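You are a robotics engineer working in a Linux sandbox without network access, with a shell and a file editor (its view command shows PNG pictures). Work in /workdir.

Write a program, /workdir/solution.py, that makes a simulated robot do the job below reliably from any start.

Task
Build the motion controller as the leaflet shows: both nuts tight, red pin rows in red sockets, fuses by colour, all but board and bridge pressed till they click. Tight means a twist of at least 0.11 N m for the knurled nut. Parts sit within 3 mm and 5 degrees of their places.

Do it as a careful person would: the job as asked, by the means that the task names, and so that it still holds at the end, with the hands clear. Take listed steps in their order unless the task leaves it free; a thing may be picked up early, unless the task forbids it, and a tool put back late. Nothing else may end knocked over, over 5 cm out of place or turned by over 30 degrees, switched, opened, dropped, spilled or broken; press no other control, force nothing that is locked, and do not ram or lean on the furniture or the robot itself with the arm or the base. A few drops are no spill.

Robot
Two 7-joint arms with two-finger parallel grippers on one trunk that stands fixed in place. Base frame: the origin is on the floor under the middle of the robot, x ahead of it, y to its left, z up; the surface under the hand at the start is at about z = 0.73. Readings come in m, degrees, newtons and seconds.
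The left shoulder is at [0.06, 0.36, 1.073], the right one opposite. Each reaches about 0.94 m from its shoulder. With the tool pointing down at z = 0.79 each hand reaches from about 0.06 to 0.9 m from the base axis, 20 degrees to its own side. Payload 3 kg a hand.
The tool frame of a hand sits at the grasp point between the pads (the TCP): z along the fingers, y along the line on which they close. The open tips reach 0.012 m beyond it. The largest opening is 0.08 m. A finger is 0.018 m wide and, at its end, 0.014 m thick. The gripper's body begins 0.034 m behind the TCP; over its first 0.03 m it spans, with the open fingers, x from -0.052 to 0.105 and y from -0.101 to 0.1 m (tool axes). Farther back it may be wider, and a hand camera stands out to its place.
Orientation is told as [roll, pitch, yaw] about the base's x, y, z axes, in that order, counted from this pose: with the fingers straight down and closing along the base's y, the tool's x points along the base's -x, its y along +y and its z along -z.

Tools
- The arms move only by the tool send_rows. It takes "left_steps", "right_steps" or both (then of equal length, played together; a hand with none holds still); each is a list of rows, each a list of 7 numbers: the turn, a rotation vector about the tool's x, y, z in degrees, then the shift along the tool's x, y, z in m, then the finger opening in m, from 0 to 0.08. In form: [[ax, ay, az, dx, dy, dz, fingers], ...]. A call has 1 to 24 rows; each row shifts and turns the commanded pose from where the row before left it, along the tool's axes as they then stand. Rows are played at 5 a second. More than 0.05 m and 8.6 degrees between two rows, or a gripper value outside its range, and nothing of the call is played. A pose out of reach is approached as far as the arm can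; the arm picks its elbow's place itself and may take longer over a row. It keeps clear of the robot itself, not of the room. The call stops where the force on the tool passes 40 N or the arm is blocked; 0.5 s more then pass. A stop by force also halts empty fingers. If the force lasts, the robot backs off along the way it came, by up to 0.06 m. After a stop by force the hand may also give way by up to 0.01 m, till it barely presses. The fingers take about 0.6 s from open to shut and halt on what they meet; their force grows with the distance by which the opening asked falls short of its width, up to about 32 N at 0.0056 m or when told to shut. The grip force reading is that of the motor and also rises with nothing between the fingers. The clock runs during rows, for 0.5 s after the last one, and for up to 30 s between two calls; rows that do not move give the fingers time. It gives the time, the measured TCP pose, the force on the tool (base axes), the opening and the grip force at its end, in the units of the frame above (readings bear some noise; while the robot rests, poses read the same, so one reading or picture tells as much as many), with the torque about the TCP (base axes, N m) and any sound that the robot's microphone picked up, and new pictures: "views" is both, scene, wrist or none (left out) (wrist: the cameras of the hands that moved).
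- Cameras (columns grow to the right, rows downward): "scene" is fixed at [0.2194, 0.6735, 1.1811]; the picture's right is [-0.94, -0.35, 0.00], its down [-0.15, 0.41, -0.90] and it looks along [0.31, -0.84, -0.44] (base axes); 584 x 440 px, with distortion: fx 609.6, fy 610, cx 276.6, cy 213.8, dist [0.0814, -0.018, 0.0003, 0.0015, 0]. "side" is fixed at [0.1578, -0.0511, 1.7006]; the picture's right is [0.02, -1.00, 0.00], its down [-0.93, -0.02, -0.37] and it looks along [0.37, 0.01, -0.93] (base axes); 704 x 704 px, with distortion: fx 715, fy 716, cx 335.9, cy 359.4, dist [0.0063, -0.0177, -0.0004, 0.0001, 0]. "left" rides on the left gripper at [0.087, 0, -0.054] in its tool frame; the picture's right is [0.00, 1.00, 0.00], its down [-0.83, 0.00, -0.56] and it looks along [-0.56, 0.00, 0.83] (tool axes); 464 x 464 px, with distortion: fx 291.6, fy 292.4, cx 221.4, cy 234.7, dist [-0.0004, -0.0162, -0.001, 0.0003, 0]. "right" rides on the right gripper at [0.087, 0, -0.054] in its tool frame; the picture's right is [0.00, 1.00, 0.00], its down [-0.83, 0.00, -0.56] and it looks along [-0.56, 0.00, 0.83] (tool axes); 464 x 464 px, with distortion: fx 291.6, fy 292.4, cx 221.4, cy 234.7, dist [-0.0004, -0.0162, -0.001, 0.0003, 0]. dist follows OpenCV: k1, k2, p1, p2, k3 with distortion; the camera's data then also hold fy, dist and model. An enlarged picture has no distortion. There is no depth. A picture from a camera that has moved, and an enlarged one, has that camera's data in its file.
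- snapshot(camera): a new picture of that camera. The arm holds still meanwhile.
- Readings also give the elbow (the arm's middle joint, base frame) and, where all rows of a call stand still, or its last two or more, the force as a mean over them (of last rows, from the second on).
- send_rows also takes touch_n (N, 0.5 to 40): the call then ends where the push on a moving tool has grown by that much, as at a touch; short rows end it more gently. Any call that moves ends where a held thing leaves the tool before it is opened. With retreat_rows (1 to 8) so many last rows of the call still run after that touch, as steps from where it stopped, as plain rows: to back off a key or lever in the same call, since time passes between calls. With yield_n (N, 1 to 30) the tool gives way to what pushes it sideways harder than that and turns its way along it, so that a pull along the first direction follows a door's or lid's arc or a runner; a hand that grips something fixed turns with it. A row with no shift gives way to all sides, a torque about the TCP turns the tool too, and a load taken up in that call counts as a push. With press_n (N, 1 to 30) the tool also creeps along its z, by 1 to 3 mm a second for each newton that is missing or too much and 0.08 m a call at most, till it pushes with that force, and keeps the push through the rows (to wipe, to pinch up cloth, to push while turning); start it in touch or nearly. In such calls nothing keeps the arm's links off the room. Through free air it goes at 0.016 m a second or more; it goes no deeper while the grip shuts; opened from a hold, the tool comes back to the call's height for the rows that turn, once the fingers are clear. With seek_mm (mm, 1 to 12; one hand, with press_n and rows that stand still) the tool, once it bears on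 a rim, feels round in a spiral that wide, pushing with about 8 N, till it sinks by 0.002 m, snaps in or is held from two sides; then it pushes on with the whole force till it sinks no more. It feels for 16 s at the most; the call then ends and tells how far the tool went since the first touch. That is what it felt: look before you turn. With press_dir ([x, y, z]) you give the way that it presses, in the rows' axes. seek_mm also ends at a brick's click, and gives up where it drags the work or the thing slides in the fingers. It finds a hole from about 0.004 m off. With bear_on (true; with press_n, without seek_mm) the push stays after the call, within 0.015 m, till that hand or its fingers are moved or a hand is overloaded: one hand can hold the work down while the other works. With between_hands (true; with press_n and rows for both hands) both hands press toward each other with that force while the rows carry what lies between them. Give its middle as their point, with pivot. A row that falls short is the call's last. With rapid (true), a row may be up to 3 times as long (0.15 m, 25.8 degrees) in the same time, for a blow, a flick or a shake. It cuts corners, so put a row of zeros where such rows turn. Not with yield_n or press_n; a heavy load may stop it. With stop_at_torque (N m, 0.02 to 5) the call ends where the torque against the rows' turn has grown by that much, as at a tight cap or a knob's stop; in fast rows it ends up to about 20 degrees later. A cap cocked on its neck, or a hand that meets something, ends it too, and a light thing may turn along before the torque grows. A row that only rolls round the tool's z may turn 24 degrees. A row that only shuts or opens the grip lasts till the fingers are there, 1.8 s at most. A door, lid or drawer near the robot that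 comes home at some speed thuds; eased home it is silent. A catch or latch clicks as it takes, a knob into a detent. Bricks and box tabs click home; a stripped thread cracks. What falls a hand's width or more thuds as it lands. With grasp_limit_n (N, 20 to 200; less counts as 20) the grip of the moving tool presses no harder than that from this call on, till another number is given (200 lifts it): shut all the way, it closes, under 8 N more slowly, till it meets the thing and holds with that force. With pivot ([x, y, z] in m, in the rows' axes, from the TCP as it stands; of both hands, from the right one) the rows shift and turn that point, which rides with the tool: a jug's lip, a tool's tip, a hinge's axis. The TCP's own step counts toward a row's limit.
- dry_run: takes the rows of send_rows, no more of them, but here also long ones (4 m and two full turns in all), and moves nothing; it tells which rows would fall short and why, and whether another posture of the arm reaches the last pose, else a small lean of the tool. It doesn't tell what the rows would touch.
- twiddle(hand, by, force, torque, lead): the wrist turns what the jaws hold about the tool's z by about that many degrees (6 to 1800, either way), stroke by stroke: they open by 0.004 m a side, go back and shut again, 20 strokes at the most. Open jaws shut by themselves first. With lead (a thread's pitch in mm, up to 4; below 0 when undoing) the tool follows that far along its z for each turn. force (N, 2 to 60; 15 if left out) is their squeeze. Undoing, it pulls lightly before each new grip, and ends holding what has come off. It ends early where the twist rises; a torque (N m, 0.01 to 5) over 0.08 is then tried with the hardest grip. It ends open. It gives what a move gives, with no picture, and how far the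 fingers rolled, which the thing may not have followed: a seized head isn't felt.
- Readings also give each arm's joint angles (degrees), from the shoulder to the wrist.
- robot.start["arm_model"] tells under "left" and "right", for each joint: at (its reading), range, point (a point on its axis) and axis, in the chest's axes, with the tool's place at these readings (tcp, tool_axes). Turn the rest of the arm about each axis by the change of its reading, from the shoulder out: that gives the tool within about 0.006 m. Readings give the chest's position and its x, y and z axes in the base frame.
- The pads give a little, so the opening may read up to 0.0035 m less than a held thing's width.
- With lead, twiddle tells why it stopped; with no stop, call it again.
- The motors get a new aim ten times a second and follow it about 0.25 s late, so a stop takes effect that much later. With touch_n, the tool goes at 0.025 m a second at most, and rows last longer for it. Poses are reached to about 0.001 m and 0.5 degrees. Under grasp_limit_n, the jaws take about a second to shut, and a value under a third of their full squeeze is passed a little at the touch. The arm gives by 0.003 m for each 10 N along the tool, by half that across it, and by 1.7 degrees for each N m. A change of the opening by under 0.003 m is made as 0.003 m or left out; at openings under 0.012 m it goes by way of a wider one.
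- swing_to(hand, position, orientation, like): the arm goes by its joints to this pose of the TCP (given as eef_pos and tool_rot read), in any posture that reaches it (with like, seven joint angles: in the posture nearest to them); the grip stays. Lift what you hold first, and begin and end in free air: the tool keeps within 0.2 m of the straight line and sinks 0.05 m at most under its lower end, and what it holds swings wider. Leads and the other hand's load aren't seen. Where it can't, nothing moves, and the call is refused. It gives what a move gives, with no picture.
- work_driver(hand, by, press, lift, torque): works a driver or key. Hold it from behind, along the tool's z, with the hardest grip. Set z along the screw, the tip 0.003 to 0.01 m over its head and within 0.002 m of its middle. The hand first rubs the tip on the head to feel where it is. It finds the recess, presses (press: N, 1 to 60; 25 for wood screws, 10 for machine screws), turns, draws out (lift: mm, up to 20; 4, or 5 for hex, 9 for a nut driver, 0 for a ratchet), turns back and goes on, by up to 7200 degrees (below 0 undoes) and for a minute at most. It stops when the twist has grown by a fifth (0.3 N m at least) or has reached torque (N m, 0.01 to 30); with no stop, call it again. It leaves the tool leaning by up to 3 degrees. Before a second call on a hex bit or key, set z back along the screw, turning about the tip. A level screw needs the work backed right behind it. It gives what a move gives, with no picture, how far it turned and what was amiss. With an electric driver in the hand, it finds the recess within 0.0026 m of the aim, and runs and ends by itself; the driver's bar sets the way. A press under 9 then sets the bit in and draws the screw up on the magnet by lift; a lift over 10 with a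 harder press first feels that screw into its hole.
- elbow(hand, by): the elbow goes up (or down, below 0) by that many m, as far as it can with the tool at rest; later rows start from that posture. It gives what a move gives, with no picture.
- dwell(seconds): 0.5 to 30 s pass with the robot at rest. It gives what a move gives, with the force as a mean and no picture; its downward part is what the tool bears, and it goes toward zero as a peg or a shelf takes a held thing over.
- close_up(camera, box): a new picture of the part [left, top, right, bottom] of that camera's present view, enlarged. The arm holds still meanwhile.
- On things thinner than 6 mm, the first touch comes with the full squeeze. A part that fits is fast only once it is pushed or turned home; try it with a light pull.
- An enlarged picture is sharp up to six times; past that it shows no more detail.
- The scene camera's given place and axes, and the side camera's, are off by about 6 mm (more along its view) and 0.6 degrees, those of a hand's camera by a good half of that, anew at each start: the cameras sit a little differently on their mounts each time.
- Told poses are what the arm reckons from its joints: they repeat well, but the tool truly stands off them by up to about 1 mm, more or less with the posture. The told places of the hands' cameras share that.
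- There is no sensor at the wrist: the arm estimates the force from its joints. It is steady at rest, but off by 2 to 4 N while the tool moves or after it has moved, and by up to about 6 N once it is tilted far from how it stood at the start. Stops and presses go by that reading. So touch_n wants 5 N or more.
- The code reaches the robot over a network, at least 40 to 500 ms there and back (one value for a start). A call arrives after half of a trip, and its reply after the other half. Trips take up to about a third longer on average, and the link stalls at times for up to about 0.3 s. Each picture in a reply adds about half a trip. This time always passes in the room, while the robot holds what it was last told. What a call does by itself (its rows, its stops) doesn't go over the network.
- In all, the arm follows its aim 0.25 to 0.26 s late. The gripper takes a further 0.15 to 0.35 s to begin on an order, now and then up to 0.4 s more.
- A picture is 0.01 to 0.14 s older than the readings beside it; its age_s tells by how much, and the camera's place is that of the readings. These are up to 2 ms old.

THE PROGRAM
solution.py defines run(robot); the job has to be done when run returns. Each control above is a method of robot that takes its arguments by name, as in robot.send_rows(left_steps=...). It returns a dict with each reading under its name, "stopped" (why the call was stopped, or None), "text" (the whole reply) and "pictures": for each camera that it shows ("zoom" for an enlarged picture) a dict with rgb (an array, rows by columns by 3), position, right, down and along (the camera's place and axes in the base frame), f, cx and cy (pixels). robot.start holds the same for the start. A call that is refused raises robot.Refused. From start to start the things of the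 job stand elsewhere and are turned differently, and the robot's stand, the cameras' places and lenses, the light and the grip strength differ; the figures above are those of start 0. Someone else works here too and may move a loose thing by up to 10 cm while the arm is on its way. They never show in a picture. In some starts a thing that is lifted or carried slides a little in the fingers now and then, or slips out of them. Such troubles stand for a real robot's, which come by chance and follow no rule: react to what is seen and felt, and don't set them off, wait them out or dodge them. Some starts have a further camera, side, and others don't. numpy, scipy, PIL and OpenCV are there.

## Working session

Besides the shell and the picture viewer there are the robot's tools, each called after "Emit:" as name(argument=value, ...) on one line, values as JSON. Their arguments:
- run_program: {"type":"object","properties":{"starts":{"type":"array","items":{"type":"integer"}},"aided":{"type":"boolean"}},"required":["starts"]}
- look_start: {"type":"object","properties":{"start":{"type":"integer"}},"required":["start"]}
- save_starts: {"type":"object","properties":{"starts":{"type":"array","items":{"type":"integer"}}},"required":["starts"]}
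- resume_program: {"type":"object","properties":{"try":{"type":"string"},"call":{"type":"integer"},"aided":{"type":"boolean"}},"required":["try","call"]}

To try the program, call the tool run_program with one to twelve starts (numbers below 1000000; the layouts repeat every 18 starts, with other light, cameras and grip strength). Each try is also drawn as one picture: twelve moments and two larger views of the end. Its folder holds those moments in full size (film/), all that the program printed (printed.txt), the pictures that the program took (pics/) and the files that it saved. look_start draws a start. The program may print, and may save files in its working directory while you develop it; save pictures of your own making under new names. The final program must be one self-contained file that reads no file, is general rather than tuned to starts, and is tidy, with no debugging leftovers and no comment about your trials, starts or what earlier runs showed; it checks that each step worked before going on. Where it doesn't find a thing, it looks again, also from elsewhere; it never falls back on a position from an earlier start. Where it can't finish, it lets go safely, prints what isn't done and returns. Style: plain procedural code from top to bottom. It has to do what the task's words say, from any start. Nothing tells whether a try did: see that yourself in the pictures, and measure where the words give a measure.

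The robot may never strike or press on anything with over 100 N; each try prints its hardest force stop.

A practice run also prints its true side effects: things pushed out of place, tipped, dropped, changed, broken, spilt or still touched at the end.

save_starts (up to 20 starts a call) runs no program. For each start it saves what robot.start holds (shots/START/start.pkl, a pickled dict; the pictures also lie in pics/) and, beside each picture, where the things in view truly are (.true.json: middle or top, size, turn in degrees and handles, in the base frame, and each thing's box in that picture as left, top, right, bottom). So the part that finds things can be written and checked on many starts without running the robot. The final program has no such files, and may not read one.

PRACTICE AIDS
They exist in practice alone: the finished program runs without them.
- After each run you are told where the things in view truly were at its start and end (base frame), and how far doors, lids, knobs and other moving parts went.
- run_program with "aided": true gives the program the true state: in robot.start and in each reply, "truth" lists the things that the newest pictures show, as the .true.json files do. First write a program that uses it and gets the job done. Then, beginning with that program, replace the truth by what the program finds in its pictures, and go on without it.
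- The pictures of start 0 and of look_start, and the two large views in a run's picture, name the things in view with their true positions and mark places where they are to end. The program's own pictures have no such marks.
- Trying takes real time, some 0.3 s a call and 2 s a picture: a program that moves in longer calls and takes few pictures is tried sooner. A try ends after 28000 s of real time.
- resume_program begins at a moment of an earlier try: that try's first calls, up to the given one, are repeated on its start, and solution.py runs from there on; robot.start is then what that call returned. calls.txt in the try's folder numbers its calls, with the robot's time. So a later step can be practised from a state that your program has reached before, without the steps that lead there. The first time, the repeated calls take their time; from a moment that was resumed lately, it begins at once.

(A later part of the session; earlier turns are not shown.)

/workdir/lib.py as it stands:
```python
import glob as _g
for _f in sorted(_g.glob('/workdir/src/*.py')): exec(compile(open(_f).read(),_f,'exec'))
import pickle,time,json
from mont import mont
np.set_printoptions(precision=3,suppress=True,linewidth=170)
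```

```bash
cd /workdir && cat src/i_measure.py src/j_handle.py
```

```text
# ---------------------------------------------------------------------------------------------
# Measuring parts from near by
# ---------------------------------------------------------------------------------------------

SURE = 0.42


def joined():
    """The power supply and all that is seated on it."""
    return [thing for thing in things if thing["seated"] or thing["kind"] == "power supply"]


def scene_round(thing, hand):
    """What may hide the thing or lie behind it: the fingers and the things near it."""
    centre = centre_of(thing["kind"], thing["pose"])
    own = joined() if thing["kind"] == "controller" else [thing]
    near = [other for other in things if all(other is not one for one in own) and not other["lost"]
            and np.linalg.norm(centre_of(other["kind"], other["pose"]) - centre)
            < 0.04 + (size_of(other["kind"]) + size_of(thing["kind"])) / 2]
    hands = [one for one in HANDS if one == hand or np.linalg.norm(arms[one]["at"][:3, 3] - centre) < 0.1]
    return [fingers_seen(one) for one in hands] + [(MODELS[other["kind"]], other["pose"]) for other in near]


def spun(kind, place, rotation):
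    """The pose after a turn, given in the base frame, about the part's middle."""
    centre = centre_of(kind, place)
    return pose(centre) @ rotation @ pose(-centre) @ place


def identify(pictures, thing, hand, candidates, radius, slack, axes=None, normal=(0, 0, 1), tries=2, trust=0.0):
    """The pose, at or near the first or another candidate, that fits the pictures best: (pose, score, merit).

    The first candidate is ahead in merit by trust.
    """
    model, others = MODELS[thing["kind"]], scene_round(thing, hand)
    detail = 130 if thing["kind"] in LARGE else 50
    matches = best_matches(pictures[-1], model, candidates, radius, others, normal, detail)[:tries] if radius else []
    fits = []
    for guess in candidates[:1] + [match[2] for match in matches]:
        place, edges = fit_pose(pictures, model, guess, slack, others, axes, windows=(8, 6, 4, 2.5, 1.5))
        colours = best_matches(pictures[-1], model, [place], 0, others, normal, detail)[0][1]
        fits.append((place, edges * np.clip(0.75 + colours, 0.4, 1), edges + colours / 2 + (0 if fits else trust)))
    return max(fits, key=lambda fit: fit[2])


def measure_loose(hand, thing, earlier=()):
    """The pose of a part that rests on the table, and the pictures; None if it isn't where it was."""
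    kind, place = thing["kind"], thing["pose"]
    reach = 0.003 if earlier else 0.012
    pictures = [*earlier, look_at(hand, outline(kind, place), reach + 0.003)]
    round_part = SYMMETRY.get(kind) == 15 and abs(place[2, 2]) > 0.9
    turns = (0,) if earlier or round_part else (0, 2, -2, 4, -4, 6, -6, 8, -8) if kind in LARGE else range(0, 360, 10)
    candidates = [spun(kind, place, turn("z", angle)) for angle in turns]
    if kind not in (*SYMMETRY, *LARGE):
        candidates += [candidate @ HALF_TURN for candidate in candidates]
    place, score, _ = identify(pictures, thing, hand, candidates, reach, (3, 3, 0.5, 0.6, 0.6, 6))
    return (place if score > SURE else None), pictures


def stand_over(point, height, yaw):
    """Takes a free hand to where its camera looks down at the point, leaning if it has to; gives the hand."""
    height = max(height, ceiling(obstacles()) + 0.04 - point[2])
    room = padded(airspace(), 5 * MM)
    turns = itertools.product((0, 40, -40, 80, -80, 120, -120), (0, -15, -30, -45), (0, -15, -30))
    for spin, roll, pitch in sorted(turns, key=lambda angles: np.abs(angles) @ (1, 2, 2)):
        tool = pose(point) @ turn("x", roll) @ turn("y", pitch) @ hand_pose((0, 0, height), yaw + spin)
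        tool = tool @ shift(z=min(headroom(tool, tool_lumps(WIDEST), obstacles()) / tool[2, 2], 0))
        for hand in HANDS if point[1] < 0.05 else HANDS[::-1]:
            found = not arms[hand]["thing"] and access(hand, tool, WIDEST, np.vstack([room, PARKED_ARM[OTHER[hand]]]), [tool])
            if found:
                park(OTHER[hand])
                swing(hand, tool, found[1], WIDEST)
                return hand
    raise Trouble("no hand can look at that place")


def measure_anew(thing, guess):
    """Looks from two sides at a part that may lie in any way near this pose; says whether it is there."""
    kind, centre = thing["kind"], centre_of(thing["kind"], guess)
    pictures = []
    for yaw in (-35, 35):
        hand = stand_over(centre, 0.2 if kind in LARGE else 0.07, yaw)
        pictures.append(look_at(hand, outline(kind, guess), 0.012))
    groups = [[guess]] + [rest_poses(kind, centre, lying) for lying in WAYS_TO_LIE[kind]]
    if kind in FUSES:
        held = [rack["pose"] @ seat for rack in all_of("rack") for seat in RACK_SEATS]
        groups += [[place] for place in held if np.linalg.norm(place[:3, 3] - centre) < 0.025]
    before, thing["pose"] = thing["pose"], guess
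    fits = [identify(pictures, thing, hand, group, 0.012, (3, 3, 3, 8, 8, 8)) for group in groups]
    place, score, _ = max(fits, key=lambda fit: fit[2])
    thing["pose"] = place if score > SURE else before
    return score > SURE


def find_again(thing):
    """Looks for a part that isn't as it was: where it should be, round about, and all over the table."""
    kind, centre = thing["kind"], centre_of(thing["kind"], thing["pose"])
    thing["lost"] = True
    for offset in (None, (0, 0), (0.03, 0.07)):
        pictures = tour(offset) if offset else [
            picture for yaw in (-20, 20) for picture in overview(stand_over(centre - (0.05, 0, 0), 0.24, yaw))]
        cover_room(pictures)
        cover_things(pictures, thing)
        guesses = [place for score, place in search(kind, pictures, WAYS_TO_LIE[kind])[:3] if score > 0.2]
        for guess in guesses + ([] if offset else [thing["pose"]]):
            if measure_anew(thing, guess):
                thing["lost"] = False
                return
    raise Trouble(f"the {kind} can't be found")


def measure_held(hand, across=None):
    """Finds how the part sits in the fingers, with a picture from the side if there is one; says if it is there."""
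    arm = arms[hand]
    thing = arm["thing"]
    picture = look_at(hand, outline(thing["kind"], arm["at"] @ arm["held"]), 0.008)
    tool = arm["at"]
    thing["pose"] = tool @ arm["held"]
    angles = (0, 3, -3) if thing["kind"] in LARGE else (0, 7, -7, 15, -15) + (25, -25, 35, -35, 50, -50) * bool(across)
    candidates = [spun(thing["kind"], thing["pose"], pose(rotation=(tool @ turn("y", angle) @ inverse(tool))[:3, :3]))
                  for angle in angles]
    if across:
        fit = identify([picture, across], thing, hand, candidates, 0.01, (3, 0.3, 3, 1, 8, 1), tool[:3, :3], tool[:3, 1])
    else:
        fit = identify([picture], thing, hand, candidates, 0.007, (0.5, 0.3, 3, 1, 4, 1), tool[:3, :3], tool[:3, 0],
                       trust=0.08)
    if fit[1] > SURE:
        thing["pose"], arm["held"] = fit[0], inverse(tool) @ fit[0]
    return fit[1] > SURE


def look_across(hand):
    """The other hand's camera measures the held part from the side, against the fingers that hold it."""
    other, arm = OTHER[hand], arms[hand]
    thing = arm["thing"]
    views = [turn("z", side) @ shift(z=0.012) @ turn("x", 100) @ turn("z", roll) @ shift(z=-0.17) @ inverse(MOUNT)
             for side in (0, 180) for roll in range(0, 360, 30)]
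    views = [view for view in views if clearance(placed(view, hand_lumps(WIDEST)), hand_lumps(0.04)) > 0.025]
    for view in sorted(views, key=lambda view: -view[2, 2]):
        meeting = find_meeting(hand, dict(pose=np.eye(4)), dict(pose=view @ shift(z=BACK)), surroundings())
        if meeting:
            break
    else:
        raise Trouble("the hands can't meet")
    swing(hand, meeting["place"], meeting["angles"][hand])
    swing(other, meeting["place"] @ view, meeting["angles"][other])
    tool = arm["at"]
    picture = look_at(other, np.vstack([outline(thing["kind"], tool @ arm["held"]), moved(tool, [(0, 0, -0.012)])]), 0.009)
    side = np.sign(moved(inverse(tool), picture["pose"][:3, 3])[1])
    tool = tool @ shift(y=side * (float(reading(hand, "finger_gap")) / 2 + 14.9 * MM))
    fits = [fit_pose([picture], FINGER_BACK, tool @ shift(x * MM, 0, z * MM), (2, 1, 2, 0.3, 0.3, 0.3), axes=tool[:3, :3],
                     windows=(10, 6, 4, 2.5, 1.5)) for x in range(-6, 7, 2) for z in range(-6, 7, 2)]
    seen, share = max(fits, key=lambda fit: fit[1])
    found = measure_held(hand, dict(picture, pose=tool @ inverse(seen) @ picture["pose"]) if share > SURE else None)
    park(other)
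    if not found:
        raise Trouble(f"the {thing['kind']} is not seen in the hand")


def controller():
    """What has been built so far, as one thing."""
    supply, parts = all_of("power supply")[0], [thing for thing in things if thing["seated"]]
    pieces = SHAPES["power supply"][:-len(VENTS) if parts else None]
    pieces += [(colour, moved(inverse(supply["pose"]) @ thing["pose"], points * MM) / MM) for thing in parts
               for colour, points in SHAPES[thing["kind"]] if points[:, 2].max() > 0]
    if len(pieces) != len(MODELS.get("controller", dict(colour=()))["colour"]):
        MODELS["controller"] = make_model(pieces)
    return dict(kind="controller", pose=supply["pose"])


def move_controller(place):
    change = place @ inverse(all_of("power supply")[0]["pose"])
    for thing in joined():
        thing["pose"] = change @ thing["pose"]


def find_controller():
    """Finds the power supply, with what is on it, and which way round it stands: where it was, or round about."""
    for reach, height, spread in ((0.02, 0.17, 6), (0.11, 0.28, 30), (0.11, 0.24, 90)):
        whole, pictures = controller(), []
        for aside in (0.05, -0.05):
            hand = stand_over(whole["pose"][:3, 3] + (-0.03, aside, 0), height, 0)
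            pictures.append(look_at(hand, outline("controller", whole["pose"]), reach))
            candidates = [whole["pose"]] + [spun("controller", whole["pose"], turn("z", half + angle))
                                            for half in (0, 180) for angle in np.arange(-spread, spread + 1, 2)]
            place, score, _ = identify(pictures, whole, hand, candidates, reach, (3, 3, 1, 0.3, 0.3, 2), tries=4)
            if score > SURE:
                whole["pose"], reach, spread = place, 0.02, 2
        if score > SURE:
            return move_controller(place)
    raise Trouble("the power supply can't be found")


def measure_controller(hand, seat, reach):
    """Measures the controller again, with a closer look at a seat; says whether it is where it was."""
    whole = controller()
    pictures = [look_at(hand, outline("controller", whole["pose"]))]
    if reach < 0.002 and not (arms[hand]["thing"] and arms[hand]["thing"]["kind"] in LARGE):
        pictures.append(look_at(hand, moved(seat, SIGNS * (0.028, 0.028, 0.005))))
    place, score, _ = identify(pictures[::-1], whole, hand, [whole["pose"]], reach, (2, 2, 1, 0.2, 0.2, 0.7))
    if score > SURE:
        move_controller(place)
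    return score > SURE


# ---------------------------------------------------------------------------------------------
# Picking parts up, passing them over and putting them down
# ---------------------------------------------------------------------------------------------

def is_holding(hand, width):
    gap = float(reading(hand, "finger_gap"))
    return max(width - 4.5 * MM, 1.2 * MM) < gap < width + 2 * MM


def check_held(hand):
    """Makes sure by feel and by sight that the part is in the hand, and measures it there."""
    arm = arms[hand]
    kind = arm["thing"]["kind"]
    if not is_holding(hand, arm["width"]):
        raise Trouble(f"the {kind} has left the hand")
    if not measure_held(hand):
        raise Trouble(f"the {kind} is not seen in the hand")


def close_on(hand, thing, place, grip):
    """Shuts the fingers on a part."""
    arm = arms[hand]
    held = inverse(arm["at"]) @ place
    set_fingers(hand, 0)
    if not is_holding(hand, grip["width"]):
        set_fingers(hand, max(opened(grip, PICK_PLAY), float(reading(hand, "finger_gap")) + SEAT_PLAY))
        back_off(hand)
        raise Trouble(f"the fingers missed the {thing['kind']}")
    # The pads bring the part to their middle and square it up.
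    error = to_vector(held @ grip["pose"]) * (1, 0, 1, 0, 1, 0)
    arm.update(thing=thing, held=from_vector(error) @ inverse(grip["pose"]), width=grip["width"])


def let_go(hand, play):
    arm = arms[hand]
    set_fingers(hand, max(opened(arm, play), float(reading(hand, "finger_gap")) + play))
    arm.update(thing=None, held=None)


def back_off(hand, distance=BACK):
    tool = arms[hand]["at"]
    slide(hand, tool @ shift(z=-0.012), tool @ shift(z=-distance), step=0.015)


def nearest_twin(kind, place, expected):
    return min((place @ twin for twin in twins(kind)), key=lambda one: apart(one, expected)[1])


def pick(thing, way):
    """Takes the part off the table; says False if it lies otherwise than the plan supposed."""
    hand, grip, kind, planned = way["hand"], way["grip"], thing["kind"], thing["pose"]
    state["tried"].append((hand, planned @ grip["pose"]))
    swing(hand, way["start"], way["angles"], opened(grip, PICK_PLAY))
    pictures = ()
    for back in (0.02, 0.0):
        place, pictures = measure_loose(hand, thing, pictures)
        if place is None:
            slide(hand, way["start"])
            find_again(thing)
            return False
        thing["pose"] = nearest_twin(kind, place, planned)
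        tool = thing["pose"] @ grip["pose"]
        if not is_near(thing["pose"], planned, 0.006, 8):
            state["tried"].pop()
            slide(hand, way["start"])
            return False
        if back:
            slide(hand, tool @ shift(z=-back))
    slide(hand, tool, step=0.007, touch_n=8)
    thing["lost"] = True
    close_on(hand, thing, thing["pose"], grip)
    thing["lost"] = False
    slide(hand, raised(tool, 0.008), tool @ inverse(planned @ grip["pose"]) @ way["out"], step=0.015)
    check_held(hand)
    return True


def put_down(plan):
    way = plan["drop"]
    hand = way["hand"]
    arm = arms[hand]
    thing = arm["thing"]
    swing(hand, way["out"], follow(hand, way["angles"], way["out"]))
    measure_held(hand)
    tool = plan["release"] @ inverse(arm["held"])
    if not is_near(tool, plan["release"] @ way["grip"]["pose"], 0.006, 10):
        tool = plan["release"] @ way["grip"]["pose"]
    slide(hand, raised(tool, 0.014), step=0.02, touch_n=8)
    slide(hand, raised(tool, -0.002), step=0.002, touch_n=5)
    let_go(hand, PICK_PLAY)
    thing["pose"] = plan["spot"]
    back_off(hand, np.linalg.norm((way["start"] - tool)[:3, 3]))


def pass_over(giver, taken, meeting):
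    """The other hand takes the part out of the giver's fingers."""
    taker, thing = OTHER[giver], arms[giver]["thing"]
    kind = thing["kind"]
    swing(giver, meeting["place"] @ inverse(arms[giver]["held"]), meeting["angles"][giver])
    check_held(giver)
    given = dict(pose=inverse(arms[giver]["held"]), width=arms[giver]["width"])
    grips = [dict(taken, pose=taken["pose"] @ shift(z=-back * MM)) for back in (0, 1, 2)]
    taken = next((grip for grip in grips if hands_clear(given, grip) > 1.5 * MM), None)
    if taken is None:
        raise Trouble(f"the {kind} sits too deep in the fingers")
    swing(taker, thing["pose"] @ taken["pose"] @ shift(z=-BACK), meeting["angles"][taker], opened(taken, PICK_PLAY))
    pictures = []
    for reach, back in ((0.008, 0.02), (0.003, 0.0)):
        pictures.append(look_at(taker, outline(kind, thing["pose"]), reach + 0.003))
        axes = arms[taker]["at"][:3, :3]
        place, score, _ = identify(pictures, thing, taker, [thing["pose"]], reach, (2, 2, 1.5, 1.5, 1.5, 1.5), axes,
                                   axes[:, 2])
        if score <= SURE:
            back_off(taker)
            raise Trouble(f"the {kind} is not seen in the other hand")
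        thing["pose"] = place
        slide(taker, place @ taken["pose"] @ shift(z=-back), step=0.015 if back else 0.007, touch_n=None if back else 8)
    close_on(taker, thing, place, taken)
    let_go(giver, PICK_PLAY)
    back_off(giver)
    if kind in FUSES and is_holding(taker, taken["width"]):
        return look_across(taker)
    park(giver)
    check_held(taker)


def relocate(thing, depth=0):
    """Moves a part to where there is a plan for it; first moves what keeps the hands from it."""
    kind = thing["kind"]
    for _ in range(4):
        picks = ways_to_lift(kind, thing["pose"], surroundings(thing))
        if not picks:
            blocker = blocker_of(thing)
            if blocker is None or depth > 1:
                break
            relocate(blocker, depth + 1)
            continue
        plan = moving_plan(thing, picks, ways_to_seat(thing, seat_of(last_step(kind))), foreseen(thing))
        if plan is None:
            break
        if pick(thing, plan["pick"]):
            return put_down(plan)
    thing["lost"] = True
    raise Trouble(f"the {kind} can't be moved")


def make_room():
    """Has a closer look at fuses by the rack, and moves the parts that the growing controller would hem in."""
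    for thing in loose_parts():
        lumps = placed(thing["pose"], BULK[thing["kind"]])
        gaps = {kind: clearance(lumps, placed(all_of(kind)[0]["pose"], BULK[kind]), 0.2) for kind in ("rack", "power supply")}
        if thing["kind"] in FUSES and gaps["rack"] < 0.005:
            measure_anew(thing, thing["pose"])
        if gaps["power supply"] < 0.12:
            picks = ways_to_lift(thing["kind"], thing["pose"], foreseen(thing, *loose_parts()))
            if not any(way["cost"] < 6 for way in picks):
                relocate(thing)


def lay_down(hand):
    """Puts the part in the hand on a free spot of the table: flat if it hangs nearly so, else as it hangs."""
    arm = arms[hand]
    thing = arm["thing"]
    picks = [dict(hand=hand, grip=dict(pose=inverse(arm["held"]), width=arm["width"], cost=0), cost=0)]
    hanging = pose(rotation=(FINGERS_DOWN @ arm["held"])[:3, :3])
    flat = ways_to_rest(thing["kind"], hanging)[0]
    plans = ((flat[2, :3] @ hanging[2, :3] > 0.8 and ways_to_lay(thing, picks, flat, most=0.05))
             or ways_to_lay(thing, picks, hanging, most=0.05))
    if not plans:
        raise Trouble(f"there is no room to lay the {thing['kind']} down")
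    put_down(plans[0])


def recover():
    """Lays down what the hands still hold, and finds the parts that are astray."""
    for hand, arm in arms.items():
        thing = arm["thing"]
        if thing is None:
            continue
        if reading(hand, "finger_gap") > 1.2 * MM:
            lay_down(hand)
        else:
            thing["pose"] = resting(thing["kind"], (arm["at"] @ arm["held"])[:2, 3], WAYS_TO_LIE[thing["kind"]][0])
            let_go(hand, PICK_PLAY)
        thing["lost"] = True
    for thing in things:
        if thing["lost"]:
            find_again(thing)


def fetch(step):
    """Gets a part for this step into a hand, in a grip in which it can be seated; gives the way to its seat."""
    kind = STEPS[step][0]
    for _ in range(8):
        loose = [thing for thing in all_of(kind) if not thing["seated"]]
        endings = ways_to_seat(loose[0], seat_of(step))
        if not endings:
            raise Trouble(f"no hand reaches the seat of the {kind}")
        for thing in loose:
            plan = best_plan(kind, thing["pose"], endings, surroundings(thing))
            if plan:
                break
        else:
            relocate(loose[0])
            continue
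        if pick(thing, plan["pick"]):
            if "meeting" in plan:
                pass_over(plan["pick"]["hand"], plan["taken"], plan["meeting"])
            return plan["ending"]
    raise Trouble(f"the {kind} could not be taken")
```

```bash
cd /workdir && cat src/k_seat.py && cat mk.sh xrun.py xdev.py xcfg.py off.py lg.py st.py
```

```text
# ---------------------------------------------------------------------------------------------
# Seating parts
# ---------------------------------------------------------------------------------------------

# How far above its seat a part begins to meet what it is seated on, and how near it comes once it has entered (mm).
ENTRY = {"board": (12, 1.5), "nut": (10.4, 6.5), "driver": (6, 3.2), "block": (8, 3.5), "radio": (6, 3.2),
         "post": (12.3, 4.5), "bridge": (10.3, 1.8), "fan": (6, 3.2), **dict.fromkeys(FUSES, (6.5, 3.5))}
SILENT = ("board", "bridge", "nut")
# How far above its seat a nut takes the thread, the thread's pitch, and the twist (N m) with which a nut is tried.
NUT_HEIGHT, PITCH, TIGHT = 4.4 * MM, 0.7 * MM, 0.13
ROLL = 24


def height_over(hand, tool):
    return arms[hand]["at"][2, 3] - tool[2, 3]


def has_clicked():
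    return "snap" in state["heard"] or "click" in state["heard"]


def push_down(hand, force, **options):
    arm = arms[hand]
    down = (arm["at"][:3, :3].T @ (0, 0, -1)).tolist()
    rows = {hand + "_steps": [[0.0] * 6 + [arm["opening"]]] * 8}
    settle(hand, state["robot"].send_rows(**rows, press_n=force, press_dir=down, **(options or dict(yield_n=2))))


def bring_over(step, way):
    """Brings the part in the hand just above its seat; gives the tool's pose once it is home, or None if in doubt."""
    hand = way["hand"]
    arm = arms[hand]
    kind, before = arm["thing"]["kind"], arm["held"]
    entry = ENTRY[kind][0] * MM
    stages = ((0.006, entry + 0.006), (0.0, entry + 0.002))
    swing(hand, way["start"], way["angles"])
    if kind == "board":
        # The board hides the power supply from a camera right above it.
        stages = ((0.006, way["start"][2, 3] - (seat_of(step) @ inverse(before))[2, 3]),)
        slide(hand, max((way["start"] @ shift(y=aside) for aside in (0.075, -0.075)),
                        key=lambda tool: clearance(placed(tool, present_tool(hand)), state["room"][1:], 0.3)))
    for reach, height in stages:
        check_held(hand)
        if not is_near(before, arm["held"], 0.002, 5):
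            return None
        if not measure_controller(hand, seat_of(step), reach):
            find_controller()
            return None
        home = seat_of(step) @ way["twin"] @ inverse(arm["held"])
        slide(hand, raised(home, height), step=0.015 if reach else 0.003)
    if kind == "board":
        slide(hand, raised(home, entry + 0.002), step=0.007)
    return home


def lower(hand, home, seeking):
    """Lowers the held part till it touches; once it is in the mouth of its seat, presses it with growing force."""
    kind = arms[hand]["thing"]["kind"]
    entry, entered = np.array(ENTRY[kind]) * MM
    state["heard"] = ""
    depth, step = (NUT_HEIGHT - MM, MM) if kind == "nut" else (-2 * MM, 2 * MM)
    slide(hand, raised(home, depth), step=step, touch_n=5)
    if seeking and height_over(hand, home) > entry - MM:
        push_down(hand, 8, seek_mm=2.5)
    for force in (8, 12) if kind in SILENT else (8, 14, 20, 27):
        if not has_clicked() and (entered if kind in SILENT else -2 * MM) < height_over(hand, home) < entry - MM:
            push_down(hand, force)
    if seeking and kind in SILENT and entered < height_over(hand, home) < entry - MM:
        push_down(hand, 8, seek_mm=2.5)


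def enter(step, way):
    """Puts the part in the hand into its seat, measuring again where it meets a rim; gives the way that was taken."""
    hand = way["hand"]
    arm = arms[hand]
    kind = arm["thing"]["kind"]
    park(OTHER[hand])
    for attempt in range(4):
        if attempt and kind not in LARGE:
            look_across(hand)
        grip = dict(pose=inverse(arm["held"]), width=arm["width"], cost=0)
        tool = seat_of(step) @ way["twin"] @ grip["pose"]
        if not is_near(raised(tool, way["start"][2, 3] - tool[2, 3]), way["start"], 0.008, 10):
            way = way_to_seat(hand, kind, seat_of(step), grip, surroundings())
            if way is None:
                break
        home = bring_over(step, way)
        if home is None:
            continue
        lower(hand, home, seeking=attempt > 0)
        if kind not in SILENT:
            if has_clicked():
                return way
            measure_held(hand)
        height = (arm["at"] @ arm["held"] - seat_of(step))[2, 3]
        if height < ENTRY[kind][1] * MM and is_holding(hand, arm["width"]):
            return way
        slide(hand, raised(arm["at"], 0.02))
    raise Trouble(f"the {kind} does not go into its seat")


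def press_on_top(hand, thing):
    """Presses a part that has been let go with the tips of the shut fingers, till it clicks."""
    top = moved(thing["pose"], (0, 0, MODELS[thing["kind"]]["high"][:, 2].max()))
    tool = arms[hand]["at"]
    lowest_tip = moved(tool, (np.clip(-50 * tool[2, 0], -6, 6) * MM, 0, 11.5 * MM))
    tool = pose(top - lowest_tip) @ tool
    set_fingers(hand, 0)
    slide(hand, raised(tool, 0.008))
    slide(hand, raised(tool, -0.002), step=0.002, touch_n=5)
    for force in (12, 18, 24, 30):
        if not has_clicked():
            push_down(hand, force)
    slide(hand, raised(tool, 0.025))
    set_fingers(hand, WIDEST / 3)


def height_seen(hand, thing, slack):
    """How far above its seat the camera sees a part that has been let go; None if it isn't seen there."""
    picture = look_at(hand, outline(thing["kind"], thing["pose"]), 0.006)
    candidates = [raised(thing["pose"], height * MM) for height in (0, 1.5, 3, 4.5)]
    fits = [identify([picture], thing, hand, [place], 0, slack) for place in candidates]
    place, score, _ = max(fits, key=lambda fit: fit[2])
    return place[2, 3] - thing["pose"][2, 3] if score > SURE else None


def free_rolls(hand):
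    """After how many rolls the hand is best placed to turn a nut, and how many rolls it then has to either side."""
    rolls = np.arange(-12, 13)
    wrist = np.abs(posture(hand)[6] + MIRROR[hand][1, 1] * ROLL * rolls)
    room = clearance(placed(arms[hand]["at"] @ spins(np.radians(ROLL * rolls)), PALM), obstacles(*joined()))
    stretches = ndimage.label(((wrist < 125) & (room > 8 * MM)) | (np.abs(rolls) <= 1))[0]
    free = stretches == stretches[rolls == 0]
    best = np.sort(rolls[free][np.argsort(wrist[free])[:9]])
    return int(best[len(best) // 2]), (len(best) - 1) // 2


def roll(hand, rows):
    """Plays rows of a roll about the tool's z (-1, 0 or 1 steps) and an opening of the fingers."""
    steps = [[0, 0, ROLL * float(way), 0, 0, 0, opening] for way, opening in rows]
    settle(hand, state["robot"].send_rows(**{hand + "_steps": steps}))
    if state["reply"]["stopped"]:
        set_fingers(hand, arms[hand]["opening"])


def is_tight(hand):
    """Whether the nut between the fingers holds against more than the twist that counts as tight."""
    opening = arms[hand]["opening"]
    reply = state["robot"].twiddle(hand=hand, by=30, force=60, torque=TIGHT)
    settle(hand, reply)
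    set_fingers(hand, opening)
    return "torque asked for" in (reply["stopped"] or "")


def tighten(hand, thing, step, twin):
    """Runs the nut down its stud, stroke by stroke, till it is seen to be down and felt to be tight."""
    opening = arms[hand]["opening"]
    grip = raised(twin @ top_grips("nut")[0]["pose"], NUT_HEIGHT)
    slide(hand, seat_of(step) @ grip)
    middle, half = free_rolls(hand)
    roll(hand, [(np.sign(middle), opening)] * abs(middle) + [(0, opening)])
    grip = grip @ turn("z", ROLL * middle)
    back = [(-1, opening)] * half
    stroke = back + [(0, opening), (0, 0)] + [(1, 0)] * 2 * half + [(0, 0), (0, opening)] + back
    height = NUT_HEIGHT
    for _ in range(14):
        for _ in range(int(min(height / PITCH * 180 / (ROLL * half) + 2, 5))):
            if not is_near(arms[hand]["at"], seat_of(step) @ grip, MM, 5):
                slide(hand, seat_of(step) @ grip)
            roll(hand, stroke)
        measure_controller(hand, seat_of(step), 0.004)
        thing["pose"] = seat_of(step)
        height = height_seen(hand, thing, (0.3, 0.3, 3, 0.2, 0.2, 0.1))
        slide(hand, seat_of(step) @ grip)
        if height is None:
            gap = set_fingers(hand, 0)
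            set_fingers(hand, opening)
            if gap < 10 * MM:
                thing["lost"] = True
                raise Trouble("the nut has left its stud")
        height = max(height or 0, 0)
        if height < 1.2 * MM and is_tight(hand):
            return
    state["undone"].append("the tightening of a nut")


def is_home(hand, thing):
    """Whether a part that has been let go lies on its seat; one that clicks is pressed till it does."""
    if thing["kind"] in LARGE:
        height = height_seen(hand, thing, (0.5, 0.5, 3, 1, 1, 0.5))
        return height is not None and height < 2 * MM
    if not has_clicked():
        press_on_top(hand, thing)
    return has_clicked()


def seat_part(step, way):
    hand = way["hand"]
    arm = arms[hand]
    thing = arm["thing"]
    kind = thing["kind"]
    way = enter(step, way)
    let_go(hand, PICK_PLAY if kind == "nut" else SEAT_PLAY)
    thing.update(pose=seat_of(step), lost=False)
    if kind == "nut":
        tighten(hand, thing, step, way["twin"])
    slide(hand, raised(arm["at"], 0.012), raised(arm["at"], 0.03), step=0.015)
    if kind != "nut" and not is_home(hand, thing):
        thing["lost"] = True
        raise Trouble(f"the {kind} is not home in its seat")
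    thing["seated"] = True


# ---------------------------------------------------------------------------------------------
# The job
# ---------------------------------------------------------------------------------------------

def carry_out(step):
    seat_part(step, fetch(step))


def persist(action, *arguments):
    """Tries an action several times, putting things right in between."""
    for attempt in range(6):
        try:
            recover()
            return action(*arguments)
        except Trouble as trouble:
            if attempt == 5:
                raise
            print(f"Trying again: {trouble}.")


def clear_hands():
    """Lays down what the hands still hold and takes them away from the work."""
    for hand in HANDS:
        for action in (lay_down, park) if arms[hand]["thing"] else (park,):
            try:
                action(hand)
            except Trouble as trouble:
                print(f"While clearing the hands: {trouble}.")
            if arms[hand]["thing"]:
                slide(hand, raised(arms[hand]["at"], state["table"] - arms[hand]["at"][2, 3]), touch_n=5)
                let_go(hand, PICK_PLAY)
                back_off(hand)


def run(robot):
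    begin(robot)
    done = 0
    try:
        for action in (survey, find_controller, make_room):
            persist(action)
        for step in range(len(STEPS)):
            persist(carry_out, step)
            done += 1
    except Trouble as trouble:
        print(f"Stopped: {trouble}.")
    clear_hands()
    undone = state["undone"] + [kind for kind, _ in STEPS[done:]]
    print("Not done: " + ", ".join(undone) + "." if undone else "The motion controller is built.")
#!/bin/bash
# mk.sh [RUN_startS CHECKPOINT [LAST [FIRST]]]: dev build
cd /workdir
if [ -n "$1" ] && [ "$1" != "-" ]; then
  d=runs/$1; echo "RESUME = ('/workdir/$d/cp_$2.pkl', ${4:-$2}); LAST = ${3:-99}" > xcfg.py
  grep "CHECKPOINT $2 " $d/trace.txt
else echo "RESUME = None; LAST = ${3:-99}" > xcfg.py; fi
python3 build.py xdev.py xcfg.py xrun.py
import traceback
def _trace(name, show):
    f = globals()[name]
    def g(*a, **k):
        print('#%d t=%.0f cpu=%.0f %s %s' % (DEV['calls'], state['reply']['time_s'], time.process_time(), name, show(*a)), flush=True)
        try: return f(*a, **k)
        except Trouble as t:
            print('#%d TROUBLE in %s: %s' % (DEV['calls'], name, t), flush=True); raise
    globals()[name] = g
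def _where(t): return '%s at %s up %.2f' % (t['kind'], t['pose'][:3, 3].round(4).tolist(), t['pose'][2, 2])
_trace('pick', lambda t, w: _where(t) + ' %s cost %.1f w %.1f' % (w['hand'], w['cost'], w['grip']['width'] / MM))
_trace('put_down', lambda p: str(p['spot'][:3, 3].round(3).tolist()))
_trace('pass_over', lambda g, *a: g)
_trace('relocate', lambda t, *a: _where(t))
_trace('find_again', lambda t: _where(t))
_trace('measure_anew', lambda t, g: _where(t))
_trace('look_across', lambda h: h)
_trace('find_controller', lambda: '')
_trace('enter', lambda s, w: '%d %s %s' % (s, STEPS[s][0], w['hand']))
_trace('press_on_top', lambda h, t: t['kind'])
_trace('tighten', lambda *a: '')
_height_over = height_over
def height_over(hand, tool):
    h = _height_over(hand, tool); print('  #%d height %.1f off %s F %s gap %.1f' % (DEV['calls'], h / MM, ((arms[hand]['at'] - tool)[:2, 3] / MM).round(1), reading(hand, 'force').round(1), reading(hand, 'finger_gap') / MM)); return h
_tight = is_tight
def is_tight(*a):
    t = _tight(*a); print('  #%d tight %s' % (DEV['calls'], t)); return t
_sj = swing_joints
def swing_joints(hand, place, angles, splits=2):
    if splits == 1: print('  #%d SPLIT' % DEV['calls'], hand, posture(hand).round(0).tolist(), angles.round(0).tolist(), posture(OTHER[hand]).round(0).tolist())
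    return _sj(hand, place, angles, splits)
_co = close_on
def close_on(hand, *a):
    _co(hand, *a); print('  #%d closed gap %.1f grip %.1f' % (DEV['calls'], reading(hand, 'finger_gap') / MM, reading(hand, 'grasp_force')))
_height_seen = height_seen
def height_seen(*a):
    h = _height_seen(*a); print('  height seen', None if h is None else round(h / MM, 2)); return h

_recover = recover
def recover():
    if any(a['thing'] for a in arms.values()) or any(t['lost'] for t in things): checkpoint('r%d' % DEV['calls'])
    return _recover()
_trace('lay_down', lambda h: h)

def run(robot):
    first = -3
    if RESUME:
        restore(robot, RESUME[0]); first = RESUME[1]
    else:
        begin(Proxy(robot))
    DEV['log'] = True
    try:
        for step in range(first, min(LAST, len(STEPS))):
            if step < 0: persist((survey, find_controller, make_room)[step + 3])
            else: persist(carry_out, step)
            if step == -3: DEV['fits'].clear()
            checkpoint(str(step + 1))
        print("The motion controller is built.")
    except Trouble as trouble:
        print(f"Stopped: {trouble}."); checkpoint('stop')
    except Exception:
        print(traceback.format_exc()); checkpoint('stop'); return
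    finish()
    clear_hands()
import pickle, time, os, sys
np.set_printoptions(precision=2, suppress=True, linewidth=170)
_print = print
def print(*a, **k):
    with open('trace.txt', 'a') as f: _print(*a, file=f)
    s = ' '.join(map(str, a))
    if s.startswith(('Trying', 'Stopped', 'The motion', 'While', 'Trace')): _print('#%d %s' % (DEV['calls'], s[:110] if not s.startswith('Trace') else s[-600:]))
DEV = dict(calls=0, say=False, shots=[], fits=[], draw=True)
class Proxy:
    def __init__(s, robot): s._r = robot; s.Refused = robot.Refused; s.start = robot.start
    def __getattr__(s, name):
        f = getattr(s._r, name)
        def call(**k):
            r = f(**k); DEV['calls'] += 1
            if name == 'close_up':
                z = dict(r['pictures']['zoom']); del z['rgb']
                DEV['shots'].append(dict(z, hand=k['camera'], call=DEV['calls']))
            else:
                if r.get('stopped'): print('  #%d %s STOPPED: %s' % (DEV['calls'], name, r['stopped'].split(';')[0]))
                extra = {a[:40]: str(b)[:90] for a, b in r.items() if not a.startswith(('left_', 'right_', 'chest', 'time_s', 'text', 'pictures', 'stop', 'right joints', 'left joints', 'stops so'))}
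                if extra: print('  #%d' % DEV['calls'], extra)
                if DEV['say']:
                    print('  #%d %s' % (DEV['calls'], name), ' | '.join(l for l in r['text'].splitlines() if not l.startswith(('left_', 'right_', 'chest', 'time_s'))))
            return r
        return call
_take = take_picture
def take_picture(hand, box):
    p = _take(hand, box); p['id'] = len(DEV['shots']) - 1; DEV['shots'][-1].update(pose=p['pose'], gains=arms[hand]['gains']); return p
_fit = fit_pose
def kind_of(model): return next((k for k, m in MODELS.items() if m is model), None)
def fit_pose(pictures, model, place, slack, others=(), axes=None, windows=(6, 4, 2.5, 1.5)):
    out = _fit(pictures, model, place, slack, others, axes, windows)
    if DEV.get('log') and kind_of(model):
        DEV['fits'].append(dict(model=model if kind_of(model) == 'controller' else None, ids=[p['id'] for p in pictures], kind=kind_of(model), start=place, slack=slack, axes=axes, out=out, call=DEV['calls'],
                                others=[(kind_of(m) or -2 * m['high'][0, 1], p) for m, p in others]))
    return out
def _wrap(name, show):
    f = globals()[name]
    def g(*a, **k):
        pre = show(a, k, None, None); out = f(*a, **k); show(a, k, out, pre); return out
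    globals()[name] = g
def delta(a, b):
    v = to_vector(inverse(a) @ b); return np.r_[v[:3] / MM, np.degrees(v[3:])].round(1)
_wrap('identify', lambda a, k, out, pre: a[1]['pose'] if out is None else print('  #%d %s %s %s %.2f' % (DEV['calls'], sys._getframe(2).f_code.co_name, a[2], delta(pre, out[0]), out[1])))
def checkpoint(name):
    keep = {k: v for k, v in state.items() if k not in ('robot', 'reply')}
    pickle.dump(dict(things=things, arms=arms, state=keep, calls=DEV['calls'], reply={k: v for k, v in state['reply'].items() if k != 'pictures'}), open(f'cp_{name}.pkl', 'wb')); finish()
    print('CHECKPOINT', name, 'call', DEV['calls'], 'time', state['reply']['time_s'])
def restore(robot, path):
    cv2.setNumThreads(1); d = pickle.load(open(path, 'rb')); things[:] = d['things']; arms.update(d['arms']); state.update(d['state'], robot=Proxy(robot), reply=robot.start); DEV.update(calls=d['calls'], log=True)
def finish():
    pickle.dump(dict(shots=DEV['shots'], fits=DEV['fits']), open('log.pkl', 'wb'))
RESUME = None; LAST = 99
from lib import *
import sys
np.set_printoptions(precision=3, suppress=True, linewidth=170)
def load(run, step):
    d = pickle.load(open(glob.glob(f'/workdir/runs/{run}*/cp_{step}.pkl')[0], 'rb'))
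    things[:] = d['things']; arms.update(d['arms']); state.update(d['state'])
    if 'reply' in d: state['reply'] = d['reply']; return
    state['reply'] = {}
    for h in HANDS:
        P = all_postures(h, arms[h]['at']); q = min(P, key=strain)
        state['reply'][h + '_joint angles'] = q * JOINT_SIGN + JOINT_ZERO; state['reply'][h + '_finger_gap'] = arms[h]['opening']
import glob
from lib import *
import sys
class Log:
    def __init__(s,run):
        f=glob.glob(f'/workdir/runs/{run}*/log.pkl'); assert len(f)==1,f
        d=pickle.load(open(f[0],'rb')); s.shots,s.fits=d['shots'],d['fits']; s.dir=f[0][:-7]
        s.files=sorted(glob.glob(s.dir+'pics/*_zoom.png'),key=lambda g:int(g.split('/')[-1].split('_')[0]))
    def pic(s,i):
        z=s.shots[i]; z=dict(z,rgb=cv2.imdecode(z['rgb'],1) if 'rgb' in z else cv2.imread(s.files[i])[...,::-1].copy()); p=develop(z,z['pose'],z['gains']); p.update(rgb=z['rgb'],gains=z['gains'],call=z['call']); return p
    def id(s,call): return [i for i,z in enumerate(s.shots) if z['call']==call][0]
    def others(s,f): return [(MODELS[k] if isinstance(k,str) else finger_pair(k),p) for k,p in f['others']]
    def best(s,call):
        F=[f for f in s.fits if f['call']==call]; return max(F,key=lambda f:f['out'][1]) if F else None
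    def show(s,call,draw=True,size=464):
        p=s.pic(s.id(call)); im=bgr(p); im=cv2.resize(im,(size,size),interpolation=cv2.INTER_CUBIC)
        f=s.best(call) or s.best(call+1)
        if f and draw: overlay(im,p,f.get('model') or MODELS[f['kind']],f['out'][0],s.others(f))
        cv2.putText(im,f"#{call} "+(f"{f['kind']} {f['out'][1]:.2f}" if f else ''),(4,14),0,0.5,(255,255,255)); return im
import glob
def bgr(p): return np.ascontiguousarray(np.clip((p['rgb']*p['gains'])[...,::-1],0,255).astype(np.uint8))
def overlay(im,p,model,place,others=(),col=(0,255,0)):
    e=visible_edges(p,model,place,list(others),5); k=len(im)/p['size']
    for u in project(p,moved(place,e['points'])): cv2.circle(im,tuple(np.int32(((u+.5)*k-.5)*16)),10,col,-1,cv2.LINE_AA,4)
    return im
if __name__=='__main__':
    L=Log(sys.argv[1]); ims=[L.show(abs(int(c)),int(c)>0) for c in sys.argv[2:]]
    mont(ims,'v/a.jpg',min(3,len(ims)) if len(ims)!=4 else 2,464)
import sys,re,glob
for d in sorted(sum([glob.glob(f'/workdir/runs/{a}*') for a in sys.argv[1:]],[])):
    out=[]; last=None
    for l in open(d+'/trace.txt'):
        m=re.search(r' enter (\d+) (\w\w\w)',l)
        if m: out.append(' '+m[2]+':')
        m=re.search(r'#(\d+) height (\S+) off',l)
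        if m and out and m[1]!=last: out.append(m[2]+','); last=m[1]
        if 'snap' in l: out.append('!')
        if ' look_across' in l: out.append('X')
        if ' press_on_top' in l: out.append('P')
        if l.startswith('Trying'): out.append('T')
        if 'tight ' in l: out.append(l.split()[-1][0].lower())
    print(d.split('/')[-1],''.join(out))
```

```bash
cd /workdir && ls runs | tail -12; grep -n "" runs/033_start0/trace.txt | sed -n '/enter 1 nut/,/CHECKPOINT r/p' | cut -c1-200 | head -70; cat e9.py | head -60
```

```text
029_start10
029_start3
030_start2
031_start2
032_start2
033_start0
033_start12
033_start2
033_start8
034_start0
035_start0
036_start0
45:#91 t=127 cpu=45 enter 1 nut right
46:  #93 measure_held right [-0.1  0.1 -0.1  0.2  0.1 -0. ] 0.92
47:  #94 measure_controller right [-0.1  0.5  0.8  0.  -0.1  0.1] 0.80
48:  #96 measure_held right [-0.1  0.1 -0.1  0.  -0.  -0. ] 0.86
49:  #98 measure_controller right [-0.2 -0.2  0.2 -0.   0.1 -0. ] 0.78
50:  #100 send_rows STOPPED: stopped in row 10 (right hand): the force on the tool changed by as much as was asked
51:  #100 height 4.3 off [-0.  -0.3] F [-0.2  0.6  1.1] gap 16.7
52:  #100 height 4.3 off [-0.  -0.3] F [-0.2  0.6  1.1] gap 16.7
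53:#101 t=137 cpu=46 tighten 
54:  #111 measure_controller right [-0.1  0.5 -0.1 -0.  -0.  -0.4] 0.74
55:  #112 height_seen right [-0.2 -0.4  2.2  0.  -0.  -0. ] 0.75
56:  #112 height_seen right [-0.2 -0.4  2.2  0.  -0.  -0. ] 0.76
57:  #112 height_seen right [-0.2 -0.4  2.2  0.  -0.  -0. ] 0.75
58:  #112 height_seen right [-0.1 -0.2  4.6  0.  -0.   0. ] 0.14
59:  height seen 2.21
60:  #119 measure_controller right [ 0.5  0.3  0.   0.  -0.  -0. ] 0.78
61:  #120 height_seen right [-0.1 -0.1  0.5  0.  -0.   0. ] 0.72
62:  #120 height_seen right [-0.1 -0.1  0.5  0.  -0.   0. ] 0.72
63:  #120 height_seen right [-0.  -0.1  4.2  0.  -0.   0. ] 0.13
64:  #120 height_seen right [-0.  -0.1  4.8 -0.  -0.   0. ] 0.14
65:  height seen 0.5
66:  #122 {'fingers rolled': '30.0', 'strokes': '1'}
67:  #123 tight False
68:  #128 measure_controller right [-0.1  0.  -0.2  0.  -0.  -0.2] 0.79
69:  #129 height_seen right [-0.  -0.1  0.4 -0.  -0.  -0. ] 0.80
70:  #129 height_seen right [-0.  -0.1  0.4 -0.  -0.  -0. ] 0.81
71:  #129 height_seen right [-0.1 -0.2  3.4 -0.  -0.   0. ] 0.15
72:  #129 height_seen right [-0.1 -0.1  4.5 -0.  -0.   0. ] 0.15
73:  height seen 0.43
74:  #131 twiddle STOPPED: the twist at the wrist rose to the torque asked for
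75:  #131 {'fingers rolled': '18.0', 'strokes': '2'}
76:  #132 tight True
77:CHECKPOINT 2 call 133 time 246.6
78:#133 t=247 cpu=48 pick nut at [0.5533, -0.2984, 0.73] up 1.00 right cost 0.0 w 17.8
79:  #135 measure_loose right [ 0.   0.6 -0.  -0.1  0.1 -3.7] 0.89
80:  #137 measure_loose right [-0.2 -0.2  0.4 -0.2  0.1 -2.1] 0.90
81:  #139 closed gap 16.7 grip 31.6
82:  #141 measure_held right [-0.  -0.1  0.3 -0.3  0.3  0.1] 0.94
83:#141 t=256 cpu=48 enter 2 nut right
84:  #143 measure_held right [-0.  -0.1  0.1  0.1 -0.1  0.1] 0.91
85:  #144 measure_controller right [-0.1 -0.3 -0.2 -0.   0.2  0.1] 0.77
86:  #146 measure_held right [-0.  -0.   0.   0.1  0.   0.1] 0.94
87:  #148 measure_controller right [-0. -0. -0. -0.  0. -0.] 0.71
88:  #150 send_rows STOPPED: stopped in row 10 (right hand): the force on the tool changed by as much as was asked
89:  #150 height 5.2 off [-0.3 -0.3] F [ 0.3 -1.3 -4.7] gap 16.7
90:  #150 height 5.2 off [-0.3 -0.3] F [ 0.3 -1.3 -4.7] gap 16.7
91:#151 t=265 cpu=49 tighten 
92:  #159 measure_controller right [-6.2 -0.5 -1.2 -0.   0.1  1.7] 0.34
93:  #160 height_seen right [ 0.   0.  -0.4 -0.   0.   0. ] 0.06
94:  #160 height_seen right [-0.  -0.1  0.7  0.  -0.  -0. ] 0.07
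95:  #160 height_seen right [ 0.   0.1  4.5 -0.   0.   0. ] 0.07
96:  #160 height_seen right [ 0.1  0.1  4.7 -0.   0.   0. ] 0.07
97:  height seen None
98:#163 TROUBLE in tighten: the nut has left its stud
99:Trying again: the nut has left its stud.
100:CHECKPOINT r163 call 163 time 300.7
def run(robot):
    restore(robot, '/workdir/runs/033_start0/cp_r163.pkl')
    hand = 'right'; arm = arms[hand]; arm['at'] = told_pose(hand) @ arm['bias']; arm['opening'] = 0.0258
    def snap(tag):
        take_picture(hand, (100, 160, 360, 420)); _print(tag, DEV['calls'], (arm['at'][:3, 3] * 1000).round(1), reading(hand, 'tool_rot'), reading(hand, 'force'), reading(hand, 'finger_gap'), posture(hand))
    snap('start')
    _print(robot.start['text'][:1500])
    finish()
```

```bash
cd /workdir && grep -H -i "STOPPED" runs/0[23]*/trace.txt | grep -v "force on the tool changed\|twist at the wrist" | cut -c6-190 | head -40; grep -h "Trying" runs/0[23]*/trace.txt | sort | uniq -c | sort -rn | head -30; python3 lg.py 033_start8 -791 -793 810 814
```

```text
022_start3/trace.txt: stop 0.12 rot [0.0, -0.1, 18.4] T [-0.01, 0.2, -0.26] F [0.5, 1.0, 0.2] gap 0.0166 grip 38.0 q7 13.1 stopped in row 3 (right hand): the torque grew by the amount a
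022_start3/trace.txt: stop 0.15 rot [0.0, -0.1, 34.0] T [-0.09, 0.29, -0.22] F [1.7, 0.8, 0.4] gap 0.0164 grip 37.8 q7 -0.1 stopped in row 2 (right hand): the torque grew by the amount 
022_start3/trace.txt: stop 0.18 rot [0.0, 0.0, 48.3] T [-0.07, -0.05, -0.21] F [0.8, 1.3, -0.5] gap 0.0166 grip 38.1 q7 -12.1 stopped in row 3 (right hand): the torque grew by the amoun
022_start3/trace.txt: stop 0.22 rot [0.0, 0.0, 64.0] T [0.09, 0.19, -0.05] F [2.6, 0.5, 0.3] gap 0.0164 grip 38.1 q7 -25.3 stopped in row 3 (right hand): the torque grew by the amount a
022_start3/trace.txt: stop 0.15 rot [0.0, 0.1, 78.2] T [-0.05, 0.08, -0.22] F [1.4, -0.1, 0.1] gap 0.0164 grip 37.7 q7 -37.3 stopped in row 2 (right hand): the torque grew by the amount
023_start0/trace.txt:  #71 send_rows STOPPED: stopped in row 6 (right hand): the held thing left the tool
023_start0/trace.txt:  #103 send_rows STOPPED: stopped in row 6 (right hand): the force on the tool passed its limit at 40 N (the readings are from after the stop)
023_start0/trace.txt:Stopped: the right arm has no free way.
023_start2/trace.txt:  #473 send_rows STOPPED: stopped in row 6 (left hand): it sank and bears again, or is held from two sides
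023_start2/trace.txt:  #490 send_rows STOPPED: stopped in row 6 (left hand): it sank and bears again, or is held from two sides
023_start2/trace.txt:  #507 send_rows STOPPED: stopped in row 6 (left hand): it sank and bears again, or is held from two sides
023_start2/trace.txt:Stopped: there is no room to lay the red fuse down.
023_start3/trace.txt:  #125 swing_to STOPPED: stopped (right hand): the held thing left the tool
023_start3/trace.txt:#125 TROUBLE in enter: the right arm was stopped on its way: stopped (right hand): the held thing left the tool; the commanded pose is now the measured one
023_start3/trace.txt:Trying again: the right arm was stopped on its way: stopped (right hand): the held thing left the tool; the commanded pose is now the measured one.
023_start3/trace.txt:  #616 swing_to STOPPED: stopped (right hand): the force on the tool passed its limit at 40 N (the readings are from after the stop)
023_start3/trace.txt:#616 TROUBLE in pick: the right arm was stopped on its way: stopped (right hand): the force on the tool passed its limit at 40 N (the readings are from after the st
023_start3/trace.txt:Trying again: the right arm was stopped on its way: stopped (right hand): the force on the tool passed its limit at 40 N (the readings are from after the stop); the
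023_start3/trace.txt:Stopped: no hand can look at that place.
023_start4/trace.txt:  #83 send_rows STOPPED: stopped in row 4 (right hand): the force on the tool passed its limit at 40 N (the readings are from after the stop)
023_start4/trace.txt:Stopped: the right arm has no free way.
023_start5/trace.txt:  #79 twiddle STOPPED: the force on the tool passed its limit at 40 N (the readings are from after the stop)
023_start5/trace.txt:  #84 twiddle STOPPED: the force on the tool passed its limit at 40 N (the readings are from after the stop)
023_start5/trace.txt:  #170 twiddle STOPPED: the grip shut on nothing
023_start5/trace.txt:  #175 twiddle STOPPED: the jaws are shut, and hold nothing
023_start5/trace.txt:  #180 twiddle STOPPED: the jaws are shut, and hold nothing
023_start5/trace.txt:  #185 twiddle STOPPED: the jaws are shut, and hold nothing
023_start5/trace.txt:  #190 twiddle STOPPED: the jaws are shut, and hold nothing
023_start5/trace.txt:  #195 twiddle STOPPED: the jaws are shut, and hold nothing
023_start5/trace.txt:  #628 send_rows STOPPED: stopped in row 6 (right hand): it sank and bears again, or is held from two sides
023_start5/trace.txt:  #746 send_rows STOPPED: stopped in row 6 (right hand): it sank and bears again, or is held from two sides
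023_start5/trace.txt:  #801 send_rows STOPPED: stopped in row 6 (left hand): it sank and bears again, or is held from two sides
023_start5/trace.txt:  #857 send_rows STOPPED: stopped in row 6 (left hand): it sank and bears again, or is held from two sides
023_start5/trace.txt:Stopped: the right arm has no free way.
023_start6/trace.txt:  #66 swing_to STOPPED: stopped (right hand): the held thing left the tool
023_start6/trace.txt:#66 TROUBLE in put_down: the right arm was stopped on its way: stopped (right hand): the held thing left the tool; the commanded pose is now the measured one
023_start6/trace.txt:Trying again: the right arm was stopped on its way: stopped (right hand): the held thing left the tool; the commanded pose is now the measured one.
023_start6/trace.txt:Stopped: the board can't be found.
033_start0/trace.txt:Stopped: the nut can't be found.
033_start12/trace.txt:  #1084 send_rows STOPPED: stopped in row 8 (left hand): it sank and bears again, or is held from two sides
     16 Trying again: the right arm has no free way.
      4 Trying again: there is no room to lay the red fuse down.
      4 Trying again: the nut can't be found.
      4 Trying again: the fan is not home in its seat.
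      3 Trying again: the board can't be found.
      3 Trying again: no hand can look at that place.
      2 Trying again: the right arm was stopped on its way: stopped (right hand): the held thing left the tool; the commanded pose is now the measured one.
      2 Trying again: the red fuse does not go into its seat.
      2 Trying again: the left arm has no free way.
      2 Trying again: the fingers missed the blue fuse.
      1 Trying again: the yellow fuse does not go into its seat.
      1 Trying again: the right arm was stopped on its way: stopped (right hand): the force on the tool passed its limit at 40 N (the readings are from after the stop); the commanded pose is now the measured one.
      1 Trying again: the red fuse sits too deep in the fingers.
      1 Trying again: the radio is not seen in the hand.
      1 Trying again: the nut has left the hand.
      1 Trying again: the nut has left its stud.
      1 Trying again: the fingers missed the yellow fuse.
      1 Trying again: the fingers missed the red fuse.
      1 Trying again: the fan can't be found.
      1 Trying again: the board has left the hand.
      1 Trying again: the blue fuse does not go into its seat.
```

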